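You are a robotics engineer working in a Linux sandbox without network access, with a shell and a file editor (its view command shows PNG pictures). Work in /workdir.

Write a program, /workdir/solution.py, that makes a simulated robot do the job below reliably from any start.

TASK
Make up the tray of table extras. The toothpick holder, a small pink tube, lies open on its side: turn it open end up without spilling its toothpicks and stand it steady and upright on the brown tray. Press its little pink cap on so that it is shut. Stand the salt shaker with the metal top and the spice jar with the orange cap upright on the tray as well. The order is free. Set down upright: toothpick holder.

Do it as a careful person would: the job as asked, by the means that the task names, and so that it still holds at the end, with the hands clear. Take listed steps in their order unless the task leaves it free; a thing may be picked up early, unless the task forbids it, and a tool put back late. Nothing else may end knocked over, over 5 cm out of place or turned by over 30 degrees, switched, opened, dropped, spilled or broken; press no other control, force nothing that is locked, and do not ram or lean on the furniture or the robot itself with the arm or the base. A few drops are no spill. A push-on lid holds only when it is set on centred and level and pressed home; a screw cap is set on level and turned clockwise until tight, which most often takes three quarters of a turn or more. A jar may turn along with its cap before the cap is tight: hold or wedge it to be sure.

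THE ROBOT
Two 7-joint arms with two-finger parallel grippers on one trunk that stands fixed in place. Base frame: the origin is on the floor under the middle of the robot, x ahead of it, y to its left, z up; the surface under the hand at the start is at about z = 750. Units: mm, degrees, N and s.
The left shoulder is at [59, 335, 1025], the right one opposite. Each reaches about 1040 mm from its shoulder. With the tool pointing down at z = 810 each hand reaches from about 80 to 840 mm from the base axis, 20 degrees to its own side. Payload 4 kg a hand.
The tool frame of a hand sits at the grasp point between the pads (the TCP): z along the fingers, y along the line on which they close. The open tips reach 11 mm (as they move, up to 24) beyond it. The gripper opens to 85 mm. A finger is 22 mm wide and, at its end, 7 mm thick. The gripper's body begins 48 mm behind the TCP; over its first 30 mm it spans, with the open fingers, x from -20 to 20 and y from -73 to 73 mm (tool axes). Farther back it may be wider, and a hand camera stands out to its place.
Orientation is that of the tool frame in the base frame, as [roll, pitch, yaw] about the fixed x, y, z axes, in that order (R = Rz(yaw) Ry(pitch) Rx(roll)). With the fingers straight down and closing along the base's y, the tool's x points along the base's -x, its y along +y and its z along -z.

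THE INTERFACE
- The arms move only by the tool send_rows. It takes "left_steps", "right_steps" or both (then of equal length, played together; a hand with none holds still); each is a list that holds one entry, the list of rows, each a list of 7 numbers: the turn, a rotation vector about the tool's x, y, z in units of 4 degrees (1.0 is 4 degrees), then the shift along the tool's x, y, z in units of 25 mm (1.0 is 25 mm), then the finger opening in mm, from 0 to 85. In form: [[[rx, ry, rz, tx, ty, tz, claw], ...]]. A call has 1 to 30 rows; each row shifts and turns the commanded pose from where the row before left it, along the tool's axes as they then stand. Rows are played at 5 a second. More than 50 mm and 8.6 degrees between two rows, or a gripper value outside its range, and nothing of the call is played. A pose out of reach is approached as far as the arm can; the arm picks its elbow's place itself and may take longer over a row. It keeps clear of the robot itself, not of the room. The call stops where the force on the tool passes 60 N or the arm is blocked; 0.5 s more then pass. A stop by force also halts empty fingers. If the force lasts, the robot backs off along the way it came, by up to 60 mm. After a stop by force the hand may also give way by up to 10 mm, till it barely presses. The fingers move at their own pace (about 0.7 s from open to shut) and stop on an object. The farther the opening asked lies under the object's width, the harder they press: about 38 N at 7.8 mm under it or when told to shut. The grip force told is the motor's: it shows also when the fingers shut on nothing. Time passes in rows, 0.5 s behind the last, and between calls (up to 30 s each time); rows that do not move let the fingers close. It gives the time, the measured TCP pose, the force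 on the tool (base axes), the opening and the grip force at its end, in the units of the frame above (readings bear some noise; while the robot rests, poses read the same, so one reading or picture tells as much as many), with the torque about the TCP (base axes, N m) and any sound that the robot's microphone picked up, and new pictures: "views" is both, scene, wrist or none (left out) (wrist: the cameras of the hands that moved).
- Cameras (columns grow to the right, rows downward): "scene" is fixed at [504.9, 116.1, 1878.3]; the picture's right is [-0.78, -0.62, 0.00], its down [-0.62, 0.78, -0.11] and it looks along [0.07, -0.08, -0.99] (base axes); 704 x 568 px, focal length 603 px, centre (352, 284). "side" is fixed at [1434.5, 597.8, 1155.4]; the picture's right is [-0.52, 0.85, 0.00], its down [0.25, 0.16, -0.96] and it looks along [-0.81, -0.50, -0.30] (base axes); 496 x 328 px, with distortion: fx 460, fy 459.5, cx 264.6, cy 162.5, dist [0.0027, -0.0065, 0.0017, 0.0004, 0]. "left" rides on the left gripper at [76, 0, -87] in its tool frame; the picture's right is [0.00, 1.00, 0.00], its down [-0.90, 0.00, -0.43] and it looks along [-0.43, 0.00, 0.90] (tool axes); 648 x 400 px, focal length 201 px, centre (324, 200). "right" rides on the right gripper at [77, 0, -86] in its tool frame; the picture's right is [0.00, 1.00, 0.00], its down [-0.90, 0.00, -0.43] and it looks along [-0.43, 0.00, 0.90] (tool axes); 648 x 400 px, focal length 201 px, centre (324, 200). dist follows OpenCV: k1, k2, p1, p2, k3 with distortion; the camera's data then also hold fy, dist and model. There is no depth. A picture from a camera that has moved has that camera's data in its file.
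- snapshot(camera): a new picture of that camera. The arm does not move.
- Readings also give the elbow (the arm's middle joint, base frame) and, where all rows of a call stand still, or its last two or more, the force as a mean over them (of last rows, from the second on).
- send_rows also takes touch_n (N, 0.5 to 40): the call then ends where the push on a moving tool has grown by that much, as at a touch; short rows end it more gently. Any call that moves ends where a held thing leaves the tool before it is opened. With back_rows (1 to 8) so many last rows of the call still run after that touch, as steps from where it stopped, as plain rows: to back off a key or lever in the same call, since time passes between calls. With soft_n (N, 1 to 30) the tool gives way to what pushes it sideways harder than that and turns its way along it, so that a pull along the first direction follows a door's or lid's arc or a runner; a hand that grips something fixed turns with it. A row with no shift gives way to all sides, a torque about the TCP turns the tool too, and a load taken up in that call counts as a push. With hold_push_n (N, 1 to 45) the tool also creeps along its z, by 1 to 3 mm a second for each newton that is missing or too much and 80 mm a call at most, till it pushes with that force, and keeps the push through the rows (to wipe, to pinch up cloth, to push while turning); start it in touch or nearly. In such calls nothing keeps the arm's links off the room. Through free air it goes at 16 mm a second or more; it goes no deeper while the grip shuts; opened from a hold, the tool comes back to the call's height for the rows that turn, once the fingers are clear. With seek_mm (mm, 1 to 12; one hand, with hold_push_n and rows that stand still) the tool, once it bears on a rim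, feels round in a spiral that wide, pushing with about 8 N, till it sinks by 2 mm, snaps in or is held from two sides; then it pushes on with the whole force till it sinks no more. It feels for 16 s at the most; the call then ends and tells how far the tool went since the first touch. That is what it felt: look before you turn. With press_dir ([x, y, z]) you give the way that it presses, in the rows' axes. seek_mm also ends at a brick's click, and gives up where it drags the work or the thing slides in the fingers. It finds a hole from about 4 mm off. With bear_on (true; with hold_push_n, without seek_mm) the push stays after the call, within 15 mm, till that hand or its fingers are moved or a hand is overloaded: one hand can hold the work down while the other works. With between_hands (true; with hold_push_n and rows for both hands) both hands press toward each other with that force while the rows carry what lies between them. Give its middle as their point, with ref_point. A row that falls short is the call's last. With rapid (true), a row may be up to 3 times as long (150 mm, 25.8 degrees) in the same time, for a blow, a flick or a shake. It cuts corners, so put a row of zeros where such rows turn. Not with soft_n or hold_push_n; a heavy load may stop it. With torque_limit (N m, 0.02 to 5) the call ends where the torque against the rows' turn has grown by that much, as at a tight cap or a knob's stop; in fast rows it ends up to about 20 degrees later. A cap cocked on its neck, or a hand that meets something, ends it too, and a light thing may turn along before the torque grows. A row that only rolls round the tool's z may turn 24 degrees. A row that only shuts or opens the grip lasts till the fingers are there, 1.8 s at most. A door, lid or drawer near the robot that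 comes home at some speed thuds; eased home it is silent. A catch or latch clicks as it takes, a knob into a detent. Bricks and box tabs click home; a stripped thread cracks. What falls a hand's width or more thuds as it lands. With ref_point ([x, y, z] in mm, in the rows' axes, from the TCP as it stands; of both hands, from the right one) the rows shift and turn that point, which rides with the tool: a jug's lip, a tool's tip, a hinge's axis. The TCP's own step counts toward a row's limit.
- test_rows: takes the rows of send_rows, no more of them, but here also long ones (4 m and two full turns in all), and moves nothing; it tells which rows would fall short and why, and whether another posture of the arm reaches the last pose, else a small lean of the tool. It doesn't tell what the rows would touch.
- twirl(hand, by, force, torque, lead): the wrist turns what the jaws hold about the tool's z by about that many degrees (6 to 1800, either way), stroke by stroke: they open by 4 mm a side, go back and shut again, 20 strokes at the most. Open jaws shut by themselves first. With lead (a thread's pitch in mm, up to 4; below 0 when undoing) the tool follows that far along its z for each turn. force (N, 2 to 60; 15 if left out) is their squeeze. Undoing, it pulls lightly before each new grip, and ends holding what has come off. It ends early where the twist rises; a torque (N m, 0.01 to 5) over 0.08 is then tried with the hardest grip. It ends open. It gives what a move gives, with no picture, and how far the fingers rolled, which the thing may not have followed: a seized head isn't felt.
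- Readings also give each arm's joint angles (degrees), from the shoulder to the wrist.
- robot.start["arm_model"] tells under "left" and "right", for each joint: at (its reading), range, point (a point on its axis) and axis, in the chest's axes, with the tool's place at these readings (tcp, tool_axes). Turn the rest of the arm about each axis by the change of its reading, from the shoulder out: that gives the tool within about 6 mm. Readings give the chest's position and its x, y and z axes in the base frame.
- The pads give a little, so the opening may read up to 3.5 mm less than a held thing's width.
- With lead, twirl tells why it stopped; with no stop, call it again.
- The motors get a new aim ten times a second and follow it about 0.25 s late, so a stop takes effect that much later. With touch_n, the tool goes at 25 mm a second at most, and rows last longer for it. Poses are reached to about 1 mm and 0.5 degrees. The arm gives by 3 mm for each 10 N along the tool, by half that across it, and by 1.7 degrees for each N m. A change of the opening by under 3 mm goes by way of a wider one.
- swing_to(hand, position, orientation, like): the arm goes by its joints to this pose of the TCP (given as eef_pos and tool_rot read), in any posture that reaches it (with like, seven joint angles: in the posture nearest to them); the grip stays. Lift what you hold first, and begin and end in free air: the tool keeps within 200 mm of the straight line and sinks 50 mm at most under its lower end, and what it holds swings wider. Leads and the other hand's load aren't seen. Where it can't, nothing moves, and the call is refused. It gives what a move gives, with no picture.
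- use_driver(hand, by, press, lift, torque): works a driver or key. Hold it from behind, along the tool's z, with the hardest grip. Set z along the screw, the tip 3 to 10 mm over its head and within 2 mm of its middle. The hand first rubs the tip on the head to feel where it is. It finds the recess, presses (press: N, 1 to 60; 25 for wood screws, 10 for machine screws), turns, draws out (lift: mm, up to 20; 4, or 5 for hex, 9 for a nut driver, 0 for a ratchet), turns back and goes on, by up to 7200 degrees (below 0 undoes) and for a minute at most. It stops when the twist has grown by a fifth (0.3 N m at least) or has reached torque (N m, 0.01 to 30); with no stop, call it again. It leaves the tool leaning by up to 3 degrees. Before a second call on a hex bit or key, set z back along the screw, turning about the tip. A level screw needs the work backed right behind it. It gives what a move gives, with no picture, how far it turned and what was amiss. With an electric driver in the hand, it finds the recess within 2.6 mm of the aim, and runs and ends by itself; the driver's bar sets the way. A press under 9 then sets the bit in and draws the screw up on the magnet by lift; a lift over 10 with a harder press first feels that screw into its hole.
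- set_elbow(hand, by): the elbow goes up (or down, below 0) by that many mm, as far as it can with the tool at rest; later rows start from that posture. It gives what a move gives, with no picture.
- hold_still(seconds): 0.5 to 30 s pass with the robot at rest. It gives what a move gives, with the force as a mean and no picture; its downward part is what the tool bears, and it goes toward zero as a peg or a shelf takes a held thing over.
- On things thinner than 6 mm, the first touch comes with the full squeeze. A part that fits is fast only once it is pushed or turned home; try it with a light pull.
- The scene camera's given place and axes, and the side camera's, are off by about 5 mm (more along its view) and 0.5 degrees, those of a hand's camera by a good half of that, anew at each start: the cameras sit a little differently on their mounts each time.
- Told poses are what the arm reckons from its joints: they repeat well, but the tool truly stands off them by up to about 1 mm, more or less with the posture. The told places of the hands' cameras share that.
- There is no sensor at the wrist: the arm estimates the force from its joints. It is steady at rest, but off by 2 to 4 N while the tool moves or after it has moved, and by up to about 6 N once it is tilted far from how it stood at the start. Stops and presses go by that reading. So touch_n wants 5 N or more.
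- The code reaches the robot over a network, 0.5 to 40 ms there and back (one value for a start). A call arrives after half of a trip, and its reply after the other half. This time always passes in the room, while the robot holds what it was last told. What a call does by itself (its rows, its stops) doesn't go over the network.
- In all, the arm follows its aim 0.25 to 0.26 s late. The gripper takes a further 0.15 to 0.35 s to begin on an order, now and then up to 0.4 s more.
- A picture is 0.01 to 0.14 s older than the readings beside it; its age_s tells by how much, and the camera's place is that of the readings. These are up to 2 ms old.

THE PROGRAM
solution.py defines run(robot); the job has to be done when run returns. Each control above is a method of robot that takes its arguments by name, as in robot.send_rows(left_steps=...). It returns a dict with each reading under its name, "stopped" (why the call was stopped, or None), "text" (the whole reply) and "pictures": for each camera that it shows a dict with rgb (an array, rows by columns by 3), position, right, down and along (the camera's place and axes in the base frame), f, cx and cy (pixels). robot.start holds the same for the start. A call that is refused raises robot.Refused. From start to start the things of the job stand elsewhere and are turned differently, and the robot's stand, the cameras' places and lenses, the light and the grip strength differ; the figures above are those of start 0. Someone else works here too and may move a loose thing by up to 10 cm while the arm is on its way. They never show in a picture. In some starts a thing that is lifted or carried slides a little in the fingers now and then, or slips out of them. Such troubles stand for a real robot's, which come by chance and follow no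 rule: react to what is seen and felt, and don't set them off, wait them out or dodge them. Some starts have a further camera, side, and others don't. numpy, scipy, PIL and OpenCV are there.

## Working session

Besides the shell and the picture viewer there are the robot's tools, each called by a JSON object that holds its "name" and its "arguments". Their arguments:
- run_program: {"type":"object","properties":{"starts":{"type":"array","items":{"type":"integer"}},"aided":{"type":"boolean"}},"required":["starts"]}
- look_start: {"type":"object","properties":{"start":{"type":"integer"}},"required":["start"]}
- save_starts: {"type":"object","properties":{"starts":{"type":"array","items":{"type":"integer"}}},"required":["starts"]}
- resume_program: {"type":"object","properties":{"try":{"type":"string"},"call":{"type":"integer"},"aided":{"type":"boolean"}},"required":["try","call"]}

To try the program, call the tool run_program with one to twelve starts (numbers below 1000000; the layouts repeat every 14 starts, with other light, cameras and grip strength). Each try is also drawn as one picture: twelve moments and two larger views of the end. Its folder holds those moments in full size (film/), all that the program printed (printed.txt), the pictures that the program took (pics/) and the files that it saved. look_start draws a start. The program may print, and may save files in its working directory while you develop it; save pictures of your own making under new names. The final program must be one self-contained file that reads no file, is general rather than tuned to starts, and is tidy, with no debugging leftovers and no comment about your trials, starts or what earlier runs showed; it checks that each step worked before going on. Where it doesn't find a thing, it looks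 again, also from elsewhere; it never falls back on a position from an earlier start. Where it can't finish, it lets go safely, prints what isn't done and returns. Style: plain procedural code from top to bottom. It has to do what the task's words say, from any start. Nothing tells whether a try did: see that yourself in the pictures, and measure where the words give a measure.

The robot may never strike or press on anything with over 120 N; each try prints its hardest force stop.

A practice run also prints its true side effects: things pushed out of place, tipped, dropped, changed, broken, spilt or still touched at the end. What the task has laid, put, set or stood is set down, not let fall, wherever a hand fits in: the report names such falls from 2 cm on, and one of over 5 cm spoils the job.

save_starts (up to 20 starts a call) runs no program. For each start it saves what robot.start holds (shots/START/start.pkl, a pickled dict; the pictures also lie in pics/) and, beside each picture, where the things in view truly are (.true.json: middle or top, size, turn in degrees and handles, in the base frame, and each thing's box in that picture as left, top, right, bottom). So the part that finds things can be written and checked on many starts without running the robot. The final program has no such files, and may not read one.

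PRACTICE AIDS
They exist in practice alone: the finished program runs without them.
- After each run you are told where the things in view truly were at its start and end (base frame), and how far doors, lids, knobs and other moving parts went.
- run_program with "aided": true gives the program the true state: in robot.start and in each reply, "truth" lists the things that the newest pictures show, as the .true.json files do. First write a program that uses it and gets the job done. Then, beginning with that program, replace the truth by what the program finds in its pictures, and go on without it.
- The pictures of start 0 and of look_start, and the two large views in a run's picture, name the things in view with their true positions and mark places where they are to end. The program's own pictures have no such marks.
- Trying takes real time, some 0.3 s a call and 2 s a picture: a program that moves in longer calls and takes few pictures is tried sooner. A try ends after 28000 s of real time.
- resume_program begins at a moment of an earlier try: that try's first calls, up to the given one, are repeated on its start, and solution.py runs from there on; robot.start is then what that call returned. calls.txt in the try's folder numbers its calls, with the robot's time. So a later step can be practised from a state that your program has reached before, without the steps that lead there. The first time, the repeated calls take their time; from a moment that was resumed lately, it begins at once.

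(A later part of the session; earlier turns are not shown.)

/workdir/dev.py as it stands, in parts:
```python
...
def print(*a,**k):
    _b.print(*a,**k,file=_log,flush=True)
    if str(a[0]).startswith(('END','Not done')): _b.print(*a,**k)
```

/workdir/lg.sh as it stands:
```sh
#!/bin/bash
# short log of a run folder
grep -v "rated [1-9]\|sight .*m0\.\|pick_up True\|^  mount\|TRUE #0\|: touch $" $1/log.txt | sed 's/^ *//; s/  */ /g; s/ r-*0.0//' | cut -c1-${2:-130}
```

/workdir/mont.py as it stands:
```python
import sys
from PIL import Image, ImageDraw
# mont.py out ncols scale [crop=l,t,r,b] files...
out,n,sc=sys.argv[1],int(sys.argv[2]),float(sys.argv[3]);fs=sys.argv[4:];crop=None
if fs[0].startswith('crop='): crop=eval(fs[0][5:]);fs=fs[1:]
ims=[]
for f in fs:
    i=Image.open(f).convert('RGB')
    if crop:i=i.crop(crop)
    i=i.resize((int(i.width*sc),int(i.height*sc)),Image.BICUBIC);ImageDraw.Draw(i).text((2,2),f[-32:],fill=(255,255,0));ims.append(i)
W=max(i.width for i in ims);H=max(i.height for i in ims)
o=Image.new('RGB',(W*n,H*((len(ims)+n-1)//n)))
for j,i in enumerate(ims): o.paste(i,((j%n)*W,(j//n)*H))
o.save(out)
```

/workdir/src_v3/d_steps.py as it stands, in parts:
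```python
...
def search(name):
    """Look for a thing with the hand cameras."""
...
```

```bash
cd /workdir && python - <<'EOF'
import re,glob,numpy as np
for f in sorted(glob.glob('runs/0[12][0-9]_*/log.txt')):
    L=open(f).read().split('\n');T={};held=None
    for l in L:
        m=re.match(r'\s*TRUE #(\d+) t(\d+) (\w+) (-?\d+) (-?\d+) (\d+)',l)
        h=re.search(r'INHAND #\d+ (\w+)|ADVANCE (\w+)',l)
        if h and h.group(1):T.pop(h.group(1),0);T[h.group(1)]=None
        if m:
            n=m.group(3);p=np.array(m.group(4,5,6),float)
            if T.get(n) is not None and np.linalg.norm(T[n]-p)>12:print(f[5:-8],l.strip()[:50],'from',T[n])
            if n not in T or T[n] is not None:T[n]=p
EOF
./lg.sh runs/029_start101 100 | grep "ADVANCE\|NEARER\|rated"; rm -f v/m.png; python mont.py v/m.png 1 0.6 runs/029_start108/film.png
```

```text
014_start0 TRUE #18 t53 salt 675 328 827 1 y -59.0 tcp-dz 10. from [ 888. -100.  794.]
014_start0 TRUE #19 t58 salt 675 327 798 1 y -59.0 tcp-dz 10. from [675. 328. 827.]
014_start0 TRUE #35 t93 spice 697 204 834 1 y 25.0 tcp-dz 14. from [1013.  260.  800.]
014_start0 TRUE #36 t98 spice 696 204 804 0 y 25.0 tcp-dz 14. from [697. 204. 834.]
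014_start0 TRUE #63 t165 holder 544 111 792 78 y -41.0 tcp-dz from [ 479. -161.  764.]
014_start0 TRUE #64 t168 holder 545 110 774 79 y -40.0 tcp-dz from [544. 111. 792.]
014_start0 TRUE #81 t203 holder 533 94 800 90 y -123.0 tcp-dz from [545. 110. 768.]
014_start0 TRUE #82 t208 holder 534 94 769 90 y -123.0 tcp-dz from [533.  94. 800.]
014_start0 TRUE #98 t241 holder 534 94 798 0 y -45.0 tcp-dz 1 from [534.  94. 769.]
014_start0 TRUE #99 t244 holder 535 94 785 0 y -45.0 tcp-dz 1 from [534.  94. 798.]
014_start0 TRUE #116 t279 cap 579 56 789 1 y -40.0 tcp-dz 21. from [ 660. -140.  755.]
014_start0 TRUE #117 t280 cap 599 80 788 1 y -40.0 tcp-dz 22. from [579.  56. 789.]
014_start0 TRUE #119 t282 cap 557 32 790 1 y -40.0 tcp-dz 21. from [599.  80. 788.]
014_start0 TRUE #121 t284 cap 533 94 833 0 y -43.0 tcp-dz 22. from [557.  32. 790.]
014_start1 TRUE #17 t46 salt 669 175 828 0 y 21.0 tcp-dz 9.8 from [931. 150. 794.]
014_start1 TRUE #18 t51 salt 669 175 798 0 y 21.0 tcp-dz 10.2 from [669. 175. 828.]
014_start1 TRUE #34 t85 tray 460 85 761 0 y 2.0 tcp-dz 90.1 from [539.  73. 761.]
014_start1 TRUE #34 t85 salt 596 180 798 0 y 18.0 tcp-dz 53.1 from [669. 175. 798.]
014_start1 TRUE #34 t85 spice 695 63 801 4 y -91.0 tcp-dz 50. from [943. -87. 800.]
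014_start1 TRUE #52 t126 spice 363 164 833 0 y -33.0 tcp-dz 1 from [697.  66. 800.]
014_start1 TRUE #53 t131 spice 363 164 804 1 y -33.0 tcp-dz 1 from [363. 164. 833.]
014_start1 TRUE #83 t204 holder 555 2 797 90 y 36.0 tcp-dz 12 from [ 429. -161.  764.]
014_start1 TRUE #84 t209 holder 555 0 769 90 y 37.0 tcp-dz 11 from [555.   2. 797.]
014_start1 TRUE #101 t244 holder 559 2 800 1 y -52.0 tcp-dz 1 from [555.   0. 769.]
014_start1 TRUE #102 t247 holder 559 3 785 1 y -52.0 tcp-dz 1 from [559.   2. 800.]
014_start1 TRUE #119 t281 cap 601 45 788 0 y -136.0 tcp-dz 22 from [ 610. -140.  755.]
014_start1 TRUE #120 t282 cap 579 67 787 1 y -136.0 tcp-dz 22 from [601.  45. 788.]
014_start1 TRUE #122 t284 cap 624 22 789 0 y -135.0 tcp-dz 22 from [579.  67. 787.]
014_start1 TRUE #124 t285 cap 601 45 788 0 y -136.0 tcp-dz 23 from [624.  22. 789.]
014_start1 TRUE #125 t290 cap 602 45 759 0 y -136.0 tcp-dz 23 from [601.  45. 788.]
014_start1 TRUE #142 t327 cap 601 43 788 0 y -136.0 tcp-dz 22 from [604.  43. 759.]
014_start1 TRUE #143 t328 cap 577 66 789 0 y -135.0 tcp-dz 22 from [601.  43. 788.]
014_start1 TRUE #145 t330 cap 622 21 787 0 y -135.0 tcp-dz 22 from [577.  66. 789.]
014_start1 TRUE #147 t332 cap 600 44 789 0 y -135.0 tcp-dz 22 from [622.  21. 787.]
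014_start1 TRUE #148 t337 cap 601 43 759 0 y -135.0 tcp-dz 23 from [600.  44. 789.]
014_start1 TRUE #164 t370 cap 600 43 789 1 y -135.0 tcp-dz 22 from [601.  43. 759.]
014_start1 TRUE #165 t371 cap 577 66 788 0 y -135.0 tcp-dz 22 from [600.  43. 789.]
014_start1 TRUE #167 t373 cap 623 21 789 0 y -135.0 tcp-dz 21 from [577.  66. 788.]
014_start1 TRUE #169 t374 cap 600 44 789 0 y -135.0 tcp-dz 21 from [623.  21. 789.]
014_start1 TRUE #170 t380 cap 601 44 759 0 y -135.0 tcp-dz 22 from [600.  44. 789.]
014_start1 TRUE #186 t413 cap 600 43 789 1 y -134.0 tcp-dz 22 from [602.  42. 759.]
014_start1 TRUE #187 t414 cap 577 66 790 0 y -135.0 tcp-dz 21 from [600.  43. 789.]
014_start1 TRUE #189 t416 cap 622 22 788 0 y -135.0 tcp-dz 21 from [577.  66. 790.]
014_start1 TRUE #191 t417 cap 600 43 790 1 y -135.0 tcp-dz 21 from [622.  22. 788.]
014_start1 TRUE #192 t422 cap 600 43 759 0 y -135.0 tcp-dz 22 from [600.  43. 790.]
014_start1 TRUE #208 t456 cap 600 43 790 1 y -134.0 tcp-dz 21 from [602.  41. 760.]
014_start1 TRUE #209 t457 cap 577 66 790 1 y -134.0 tcp-dz 21 from [600.  43. 790.]
014_start1 TRUE #211 t459 cap 621 20 789 2 y -134.0 tcp-dz 21 from [577.  66. 790.]
014_start1 TRUE #213 t460 cap 600 43 790 1 y -134.0 tcp-dz 20 from [621.  20. 789.]
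014_start1 TRUE #214 t466 cap 600 43 760 1 y -134.0 tcp-dz 20 from [600.  43. 790.]
014_start1 TRUE #230 t500 cap 600 43 789 1 y -135.0 tcp-dz 22 from [601.  41. 759.]
014_start1 TRUE #231 t501 cap 577 66 789 1 y -135.0 tcp-dz 21 from [600.  43. 789.]
014_start1 TRUE #233 t503 cap 621 20 789 1 y -135.0 tcp-dz 21 from [577.  66. 789.]
014_start1 TRUE #235 t504 cap 600 43 790 1 y -135.0 tcp-dz 21 from [621.  20. 789.]
014_start1 TRUE #236 t509 cap 600 43 760 1 y -135.0 tcp-dz 21 from [600.  43. 790.]
014_start1 TRUE #252 t542 cap 599 43 790 0 y -135.0 tcp-dz 21 from [602.  42. 759.]
014_start1 TRUE #253 t543 cap 577 66 790 1 y -135.0 tcp-dz 22 from [599.  43. 790.]
014_start1 TRUE #255 t545 cap 622 20 789 0 y -135.0 tcp-dz 21 from [577.  66. 790.]
014_start1 TRUE #257 t546 cap 599 43 790 0 y -135.0 tcp-dz 21 from [622.  20. 789.]
014_start1 TRUE #258 t551 cap 599 43 759 1 y -135.0 tcp-dz 22 from [599.  43. 790.]
014_start1 TRUE #274 t584 cap 599 44 789 2 y -136.0 tcp-dz 22 from [599.  43. 759.]
014_start1 TRUE #275 t585 cap 577 65 789 1 y -136.0 tcp-dz 22 from [599.  44. 789.]
014_start1 TRUE #277 t587 cap 623 20 788 2 y -136.0 tcp-dz 22 from [577.  65. 789.]
014_start1 TRUE #279 t588 cap 600 43 790 2 y -136.0 tcp-dz 22 from [623.  20. 788.]
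014_start1 TRUE #280 t594 cap 600 44 760 2 y -136.0 tcp-dz 21 from [600.  43. 790.]
014_start3 TRUE #37 t97 spice 603 274 835 0 y -152.0 tcp-dz 1 from [815. 247. 800.]
014_start3 TRUE #38 t102 spice 603 274 804 0 y -152.0 tcp-dz  from [603. 274. 835.]
014_start3 TRUE #54 t139 salt 612 145 827 0 y -27.0 tcp-dz 10 from [890. 122. 794.]
014_start3 TRUE #55 t144 salt 611 144 798 0 y -27.0 tcp-dz 10 from [612. 145. 827.]
014_start3 TRUE #86 t215 holder 523 41 799 90 y 12.0 tcp-dz 1 from [ 379. -161.  764.]
014_start3 TRUE #87 t220 holder 522 41 769 89 y 21.0 tcp-dz 1 from [523.  41. 799.]
014_start3 TRUE #104 t255 holder 526 39 799 0 y -71.0 tcp-dz  from [524.  42. 768.]
014_start3 TRUE #105 t258 holder 525 41 785 0 y -71.0 tcp-dz  from [526.  39. 799.]
014_start3 TRUE #123 t296 cap 582 55 788 0 y -71.0 tcp-dz 22. from [ 560. -140.  755.]
014_start3 TRUE #124 t297 cap 571 86 789 0 y -71.0 tcp-dz 22. from [582.  55. 788.]
014_start3 TRUE #126 t299 cap 592 26 787 0 y -70.0 tcp-dz 23. from [571.  86. 789.]
014_start3 TRUE #128 t300 cap 581 56 788 0 y -71.0 tcp-dz 23. from [592.  26. 787.]
014_start3 TRUE #129 t306 cap 582 55 759 0 y -70.0 tcp-dz 23. from [581.  56. 788.]
014_start3 TRUE #147 t345 cap 582 55 790 0 y -72.0 tcp-dz 21. from [582.  55. 759.]
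014_start3 TRUE #148 t346 cap 572 86 790 1 y -72.0 tcp-dz 21. from [582.  55. 790.]
014_start3 TRUE #150 t348 cap 592 26 789 0 y -71.0 tcp-dz 21. from [572.  86. 790.]
014_start3 TRUE #152 t349 cap 582 55 791 0 y -72.0 tcp-dz 21. from [592.  26. 789.]
014_start3 TRUE #153 t354 cap 582 56 760 1 y -72.0 tcp-dz 20. from [582.  55. 791.]
014_start3 TRUE #171 t393 cap 580 55 790 0 y -71.0 tcp-dz 21. from [582.  56. 760.]
014_start3 TRUE #172 t394 cap 571 86 790 0 y -71.0 tcp-dz 20. from [580.  55. 790.]
014_start3 TRUE #174 t396 cap 591 26 790 0 y -71.0 tcp-dz 20. from [571.  86. 790.]
014_start3 TRUE #176 t397 cap 581 55 791 0 y -71.0 tcp-dz 20. from [591.  26. 790.]
014_start3 TRUE #177 t402 cap 581 55 759 0 y -71.0 tcp-dz 21. from [581.  55. 791.]
014_start3 TRUE #195 t442 cap 582 55 789 0 y -71.0 tcp-dz 22. from [581.  55. 759.]
014_start3 TRUE #196 t443 cap 571 86 790 0 y -71.0 tcp-dz 21. from [582.  55. 789.]
014_start3 TRUE #198 t445 cap 591 26 788 1 y -71.0 tcp-dz 22. from [571.  86. 790.]
014_start3 TRUE #200 t447 cap 581 55 788 1 y -71.0 tcp-dz 22. from [591.  26. 788.]
014_start3 TRUE #201 t452 cap 581 55 759 1 y -71.0 tcp-dz 23. from [581.  55. 788.]
014_start3 TRUE #219 t491 cap 582 56 790 0 y -72.0 tcp-dz 21. from [581.  55. 759.]
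014_start3 TRUE #220 t492 cap 571 86 790 1 y -72.0 tcp-dz 21. from [582.  56. 790.]
014_start3 TRUE #222 t494 cap 591 25 790 0 y -71.0 tcp-dz 20. from [571.  86. 790.]
014_start3 TRUE #224 t495 cap 582 56 790 1 y -71.0 tcp-dz 21. from [591.  25. 790.]
014_start3 TRUE #225 t500 cap 582 56 759 1 y -72.0 tcp-dz 21. from [582.  56. 790.]
014_start3 TRUE #243 t538 cap 581 56 790 0 y -71.0 tcp-dz 21. from [582.  56. 759.]
014_start3 TRUE #244 t540 cap 572 85 789 1 y -72.0 tcp-dz 22. from [581.  56. 790.]
014_start3 TRUE #246 t542 cap 591 26 789 1 y -72.0 tcp-dz 21. from [572.  85. 789.]
014_start3 TRUE #248 t544 cap 582 56 789 0 y -72.0 tcp-dz 22. from [591.  26. 789.]
014_start3 TRUE #249 t549 cap 582 56 759 0 y -72.0 tcp-dz 22. from [582.  56. 789.]
014_start3 TRUE #267 t588 cap 582 56 789 0 y -71.0 tcp-dz 22. from [582.  56. 759.]
014_start3 TRUE #268 t590 cap 572 86 789 0 y -71.0 tcp-dz 21. from [582.  56. 789.]
014_start3 TRUE #270 t592 cap 591 26 788 0 y -71.0 tcp-dz 21. from [572.  86. 789.]
014_start3 TRUE #272 t593 cap 582 55 790 0 y -71.0 tcp-dz 22. from [591.  26. 788.]
014_start3 TRUE #273 t598 cap 583 56 759 0 y -71.0 tcp-dz 22. from [582.  55. 790.]
014_start3 TRUE #291 t637 cap 581 56 789 1 y -71.0 tcp-dz 22. from [583.  56. 759.]
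014_start3 TRUE #292 t638 cap 572 85 789 1 y -71.0 tcp-dz 22. from [581.  56. 789.]
014_start3 TRUE #294 t640 cap 591 26 788 0 y -72.0 tcp-dz 22. from [572.  85. 789.]
014_start3 TRUE #296 t642 cap 581 55 789 0 y -71.0 tcp-dz 21. from [591.  26. 788.]
014_start3 TRUE #297 t647 cap 582 55 759 0 y -71.0 tcp-dz 23. from [581.  55. 789.]
014_start4 TRUE #19 t55 salt 608 380 827 1 y -121.0 tcp-dz 10 from [683. -51. 794.]
014_start4 TRUE #20 t60 salt 608 380 798 0 y -121.0 tcp-dz 10 from [608. 380. 827.]
014_start4 TRUE #38 t101 spice 494 363 835 1 y -101.0 tcp-dz  from [891.  41. 800.]
014_start4 TRUE #40 t108 spice 493 361 804 0 y -101.0 tcp-dz  from [494. 363. 835.]
014_start4 TRUE #71 t183 holder 504 111 798 90 y 13.0 tcp-dz  from [ 429. -111.  764.]
014_start4 TRUE #72 t188 holder 505 111 769 90 y -8.0 tcp-dz  from [504. 111. 798.]
014_start4 TRUE #90 t228 holder 504 109 799 0 y -121.0 tcp-dz from [507. 110. 769.]
014_start4 TRUE #91 t231 holder 503 109 785 0 y -121.0 tcp-dz from [504. 109. 799.]
014_start4 TRUE #109 t268 cap 550 73 788 1 y -39.0 tcp-dz 23. from [610. -90. 755.]
014_start4 TRUE #110 t269 cap 571 96 787 1 y -39.0 tcp-dz 23. from [550.  73. 788.]
014_start4 TRUE #112 t271 cap 530 48 788 1 y -40.0 tcp-dz 23. from [571.  96. 787.]
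014_start4 TRUE #114 t272 cap 549 73 786 1 y -40.0 tcp-dz 24. from [530.  48. 788.]
014_start4 TRUE #115 t277 cap 551 73 759 1 y -39.0 tcp-dz 24. from [549.  73. 786.]
014_start4 TRUE #131 t313 cap 542 155 789 1 y -129.0 tcp-dz 2 from [551.  73. 759.]
014_start4 TRUE #132 t314 cap 518 176 788 1 y -128.0 tcp-dz 2 from [542. 155. 789.]
014_start4 TRUE #134 t316 cap 566 135 787 0 y -129.0 tcp-dz 2 from [518. 176. 788.]
014_start4 TRUE #136 t317 cap 543 156 788 0 y -129.0 tcp-dz 2 from [566. 135. 787.]
014_start4 TRUE #137 t322 cap 543 155 759 0 y -129.0 tcp-dz 2 from [543. 156. 788.]
014_start4 TRUE #153 t356 cap 542 155 790 0 y -131.0 tcp-dz 2 from [543. 155. 759.]
014_start4 TRUE #154 t357 cap 517 175 789 0 y -131.0 tcp-dz 2 from [542. 155. 790.]
014_start4 TRUE #156 t358 cap 567 136 788 0 y -131.0 tcp-dz 2 from [517. 175. 789.]
014_start4 TRUE #158 t360 cap 542 155 789 0 y -131.0 tcp-dz 2 from [567. 136. 788.]
014_start4 TRUE #159 t365 cap 542 154 759 0 y -131.0 tcp-dz 2 from [542. 155. 789.]
014_start4 TRUE #175 t398 cap 542 154 790 1 y -129.0 tcp-dz 2 from [542. 154. 759.]
014_start4 TRUE #176 t400 cap 517 176 790 1 y -129.0 tcp-dz 2 from [542. 154. 790.]
014_start4 TRUE #178 t402 cap 566 135 789 1 y -129.0 tcp-dz 2 from [517. 176. 790.]
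014_start4 TRUE #180 t403 cap 542 156 790 1 y -128.0 tcp-dz 2 from [566. 135. 789.]
014_start4 TRUE #181 t408 cap 543 155 759 1 y -129.0 tcp-dz 2 from [542. 156. 790.]
014_start4 TRUE #197 t442 cap 542 155 789 0 y -128.0 tcp-dz 2 from [543. 155. 759.]
014_start4 TRUE #198 t443 cap 518 175 788 0 y -128.0 tcp-dz 2 from [542. 155. 789.]
014_start4 TRUE #200 t445 cap 566 135 788 0 y -129.0 tcp-dz 2 from [518. 175. 788.]
014_start4 TRUE #202 t446 cap 542 155 790 0 y -128.0 tcp-dz 2 from [566. 135. 788.]
014_start4 TRUE #203 t451 cap 542 155 759 0 y -128.0 tcp-dz 2 from [542. 155. 790.]
014_start4 TRUE #219 t486 cap 542 156 790 0 y -129.0 tcp-dz 2 from [542. 155. 759.]
014_start4 TRUE #220 t487 cap 517 177 789 0 y -129.0 tcp-dz 2 from [542. 156. 790.]
014_start4 TRUE #222 t489 cap 567 135 789 0 y -129.0 tcp-dz 2 from [517. 177. 789.]
014_start4 TRUE #224 t490 cap 543 157 790 0 y -129.0 tcp-dz 2 from [567. 135. 789.]
014_start4 TRUE #225 t495 cap 543 156 759 0 y -129.0 tcp-dz 2 from [543. 157. 790.]
014_start4 TRUE #241 t530 cap 543 156 790 0 y -130.0 tcp-dz 2 from [543. 156. 759.]
014_start4 TRUE #242 t531 cap 518 176 791 0 y -130.0 tcp-dz 2 from [543. 156. 790.]
014_start4 TRUE #244 t532 cap 567 136 789 0 y -130.0 tcp-dz 2 from [518. 176. 791.]
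014_start4 TRUE #246 t534 cap 542 155 791 0 y -130.0 tcp-dz 2 from [567. 136. 789.]
014_start4 TRUE #247 t539 cap 542 155 759 0 y -130.0 tcp-dz 2 from [542. 155. 791.]
014_start4 TRUE #263 t573 cap 543 155 790 0 y -129.0 tcp-dz 2 from [542. 155. 759.]
014_start4 TRUE #264 t575 cap 518 177 789 0 y -130.0 tcp-dz 2 from [543. 155. 790.]
014_start4 TRUE #266 t576 cap 567 135 788 0 y -130.0 tcp-dz 2 from [518. 177. 789.]
014_start4 TRUE #268 t578 cap 544 156 789 0 y -129.0 tcp-dz 2 from [567. 135. 788.]
014_start4 TRUE #269 t583 cap 542 155 759 0 y -129.0 tcp-dz 2 from [544. 156. 789.]
014_start5 TRUE #18 t54 salt 491 241 828 1 y -179.0 tcp-dz 9. from [ 663. -133.  794.]
014_start5 TRUE #19 t59 salt 491 241 798 0 y -179.0 tcp-dz 9. from [491. 241. 828.]
014_start5 TRUE #35 t93 spice 651 252 833 0 y 178.0 tcp-dz 14 from [890. 190. 800.]
014_start5 TRUE #36 t98 spice 653 253 804 0 y 178.0 tcp-dz 14 from [651. 252. 833.]
014_start5 TRUE #68 t171 holder 577 11 796 90 y -57.0 tcp-dz  from [ 429. -211.  764.]
014_start5 TRUE #69 t176 holder 579 8 769 90 y 42.0 tcp-dz 12 from [577.  11. 796.]
014_start5 TRUE #85 t208 holder 580 8 800 0 y -54.0 tcp-dz 10 from [579.   8. 769.]
014_start5 TRUE #86 t211 holder 581 8 785 0 y -54.0 tcp-dz 10 from [580.   8. 800.]
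014_start5 TRUE #103 t244 cap 616 -40 789 0 y -52.0 tcp-dz 21 from [ 610. -190.  755.]
014_start5 TRUE #104 t245 cap 639 -19 790 0 y -52.0 tcp-dz 21 from [616. -40. 789.]
014_start5 TRUE #106 t247 cap 590 -58 790 0 y -52.0 tcp-dz 21 from [639. -19. 790.]
014_start5 TRUE #108 t250 cap 579 10 835 0 y -51.0 tcp-dz 21. from [590. -58. 790.]
014_start5 TRUE #111 t259 cap 615 -39 788 3 y -52.0 tcp-dz 21 from [581.  13. 821.]
014_start5 TRUE #112 t260 cap 641 -19 791 3 y -52.0 tcp-dz 21 from [615. -39. 788.]
014_start5 TRUE #114 t262 cap 589 -57 789 3 y -53.0 tcp-dz 21 from [641. -19. 791.]
014_start5 TRUE #116 t265 cap 579 9 834 4 y -55.0 tcp-dz 21.7 from [589. -57. 789.]
014_start5 TRUE #119 t273 cap 614 -39 788 3 y -52.0 tcp-dz 21 from [579.  13. 821.]
014_start5 TRUE #120 t274 cap 640 -20 790 3 y -52.0 tcp-dz 21 from [614. -39. 788.]
014_start5 TRUE #122 t276 cap 590 -57 790 3 y -52.0 tcp-dz 20 from [640. -20. 790.]
014_start5 TRUE #124 t279 cap 578 10 835 3 y -53.0 tcp-dz 21. from [590. -57. 790.]
014_start5 TRUE #127 t287 cap 614 -40 789 4 y -52.0 tcp-dz 20 from [579.  12. 821.]
014_start5 TRUE #129 t293 cap 614 -38 760 4 y -52.0 tcp-dz 21 from [615. -38. 791.]
014_start5 TRUE #145 t328 cap 614 -39 791 0 y -54.0 tcp-dz 20 from [614. -38. 760.]
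014_start5 TRUE #146 t329 cap 639 -21 790 0 y -54.0 tcp-dz 21 from [614. -39. 791.]
014_start5 TRUE #148 t331 cap 588 -57 790 0 y -54.0 tcp-dz 21 from [639. -21. 790.]
014_start5 TRUE #150 t332 cap 613 -39 789 1 y -54.0 tcp-dz 20 from [588. -57. 790.]
014_start5 TRUE #151 t337 cap 614 -38 759 0 y -54.0 tcp-dz 21 from [613. -39. 789.]
014_start5 TRUE #167 t370 cap 613 -38 790 1 y -53.0 tcp-dz 21 from [614. -38. 759.]
014_start5 TRUE #168 t371 cap 639 -20 789 1 y -53.0 tcp-dz 21 from [613. -38. 790.]
014_start5 TRUE #170 t373 cap 587 -58 790 1 y -54.0 tcp-dz 21 from [639. -20. 789.]
014_start5 TRUE #172 t374 cap 613 -38 789 1 y -53.0 tcp-dz 21 from [587. -58. 790.]
014_start5 TRUE #173 t379 cap 614 -38 759 1 y -53.0 tcp-dz 21 from [613. -38. 789.]
014_start5 TRUE #189 t413 cap 612 -38 789 1 y -55.0 tcp-dz 21 from [614. -38. 759.]
014_start5 TRUE #190 t414 cap 639 -19 791 1 y -55.0 tcp-dz 21 from [612. -38. 789.]
014_start5 TRUE #192 t416 cap 587 -57 789 1 y -55.0 tcp-dz 21 from [639. -19. 791.]
014_start5 TRUE #194 t417 cap 613 -37 790 1 y -55.0 tcp-dz 21 from [587. -57. 789.]
014_start5 TRUE #195 t422 cap 613 -38 760 1 y -55.0 tcp-dz 20 from [613. -37. 790.]
014_start5 TRUE #211 t456 cap 613 -39 789 1 y -55.0 tcp-dz 21 from [613. -38. 760.]
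014_start5 TRUE #212 t457 cap 640 -20 790 2 y -55.0 tcp-dz 21 from [613. -39. 789.]
014_start5 TRUE #214 t459 cap 588 -57 791 1 y -55.0 tcp-dz 21 from [640. -20. 790.]
014_start5 TRUE #216 t460 cap 613 -39 789 1 y -55.0 tcp-dz 21 from [588. -57. 791.]
014_start5 TRUE #217 t465 cap 614 -39 760 1 y -55.0 tcp-dz 20 from [613. -39. 789.]
014_start5 TRUE #233 t499 cap 614 -40 789 0 y -55.0 tcp-dz 21 from [614. -39. 760.]
014_start5 TRUE #234 t500 cap 640 -22 789 1 y -54.0 tcp-dz 21 from [614. -40. 789.]
014_start5 TRUE #236 t502 cap 589 -58 791 0 y -55.0 tcp-dz 21 from [640. -22. 789.]
014_start5 TRUE #238 t504 cap 615 -40 789 0 y -54.0 tcp-dz 21 from [589. -58. 791.]
014_start5 TRUE #239 t509 cap 615 -40 759 0 y -55.0 tcp-dz 21 from [615. -40. 789.]
014_start5 TRUE #255 t542 cap 613 -39 790 0 y -53.0 tcp-dz 22 from [615. -40. 759.]
014_start5 TRUE #256 t544 cap 638 -19 787 0 y -52.0 tcp-dz 22 from [613. -39. 790.]
014_start5 TRUE #258 t546 cap 587 -57 789 0 y -53.0 tcp-dz 22 from [638. -19. 787.]
014_start5 TRUE #260 t547 cap 614 -39 788 0 y -53.0 tcp-dz 22 from [587. -57. 789.]
014_start5 TRUE #261 t552 cap 614 -39 759 0 y -53.0 tcp-dz 22 from [614. -39. 788.]
014_start5 TRUE #277 t586 cap 614 -39 790 1 y -55.0 tcp-dz 21 from [614. -39. 759.]
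014_start5 TRUE #278 t587 cap 639 -20 790 1 y -55.0 tcp-dz 21 from [614. -39. 790.]
014_start5 TRUE #280 t589 cap 588 -59 789 1 y -54.0 tcp-dz 21 from [639. -20. 790.]
014_start5 TRUE #282 t590 cap 614 -39 789 1 y -55.0 tcp-dz 21 from [588. -59. 789.]
014_start5 TRUE #283 t595 cap 614 -38 759 1 y -54.0 tcp-dz 21 from [614. -39. 789.]
014_start7 TRUE #17 t49 salt 701 -139 827 0 y 160.0 tcp-dz 10 from [214. 102. 794.]
014_start7 TRUE #18 t51 salt 838 -211 827 1 y 142.0 tcp-dz 11 from [ 701. -139.  827.]
014_start7 TRUE #19 t57 salt 839 -211 798 0 y 143.0 tcp-dz 10 from [ 838. -211.  827.]
014_start7 TRUE #35 t93 tray 773 -335 761 0 y 9.0 tcp-dz 88.4 from [ 704. -191.  761.]
014_start7 TRUE #35 t93 salt 909 -349 798 0 y 145.0 tcp-dz 51 from [ 839. -211.  798.]
014_start7 TRUE #35 t93 spice 776 -152 800 2 y 115.0 tcp-dz 4 from [327. -37. 800.]
014_start7 TRUE #51 t128 salt 935 -360 798 0 y 148.0 tcp-dz 5 from [ 909. -349.  798.]
014_start7 TRUE #51 t128 spice 890 -379 835 0 y 99.0 tcp-dz 1 from [ 776. -152.  800.]
014_start7 TRUE #53 t130 spice 889 -370 804 0 y 92.0 from [ 890. -379.  835.]
014_start7 TRUE #77 t184 holder 645 -311 798 90 y -13.0 tcp-d from [821. 111. 764.]
014_start7 TRUE #78 t189 holder 647 -312 769 90 y -13.0 tcp-d from [ 645. -311.  798.]
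014_start7 TRUE #94 t222 holder 651 -310 800 0 y 77.0 tcp-dz  from [ 650. -313.  768.]
014_start7 TRUE #95 t225 holder 651 -311 785 0 y 76.0 tcp-dz  from [ 651. -310.  800.]
#10 t25 ADVANCE spice [814.2 243.9] h1 m0.65
#27 t60 ADVANCE spice [759.3 236.1] h33 m0.50
#50 t107 ADVANCE salt [889. 119.5] h0 m0.07
#82 t160 ADVANCE holder [ 377.8 -160.7] LYING h44 m0.31
#120 t238 ADVANCE holder [556. 36.9] LYING h74 m0.28
#146 t281 ADVANCE cap [ 559.2 -140.3] h-0 m0.22
```

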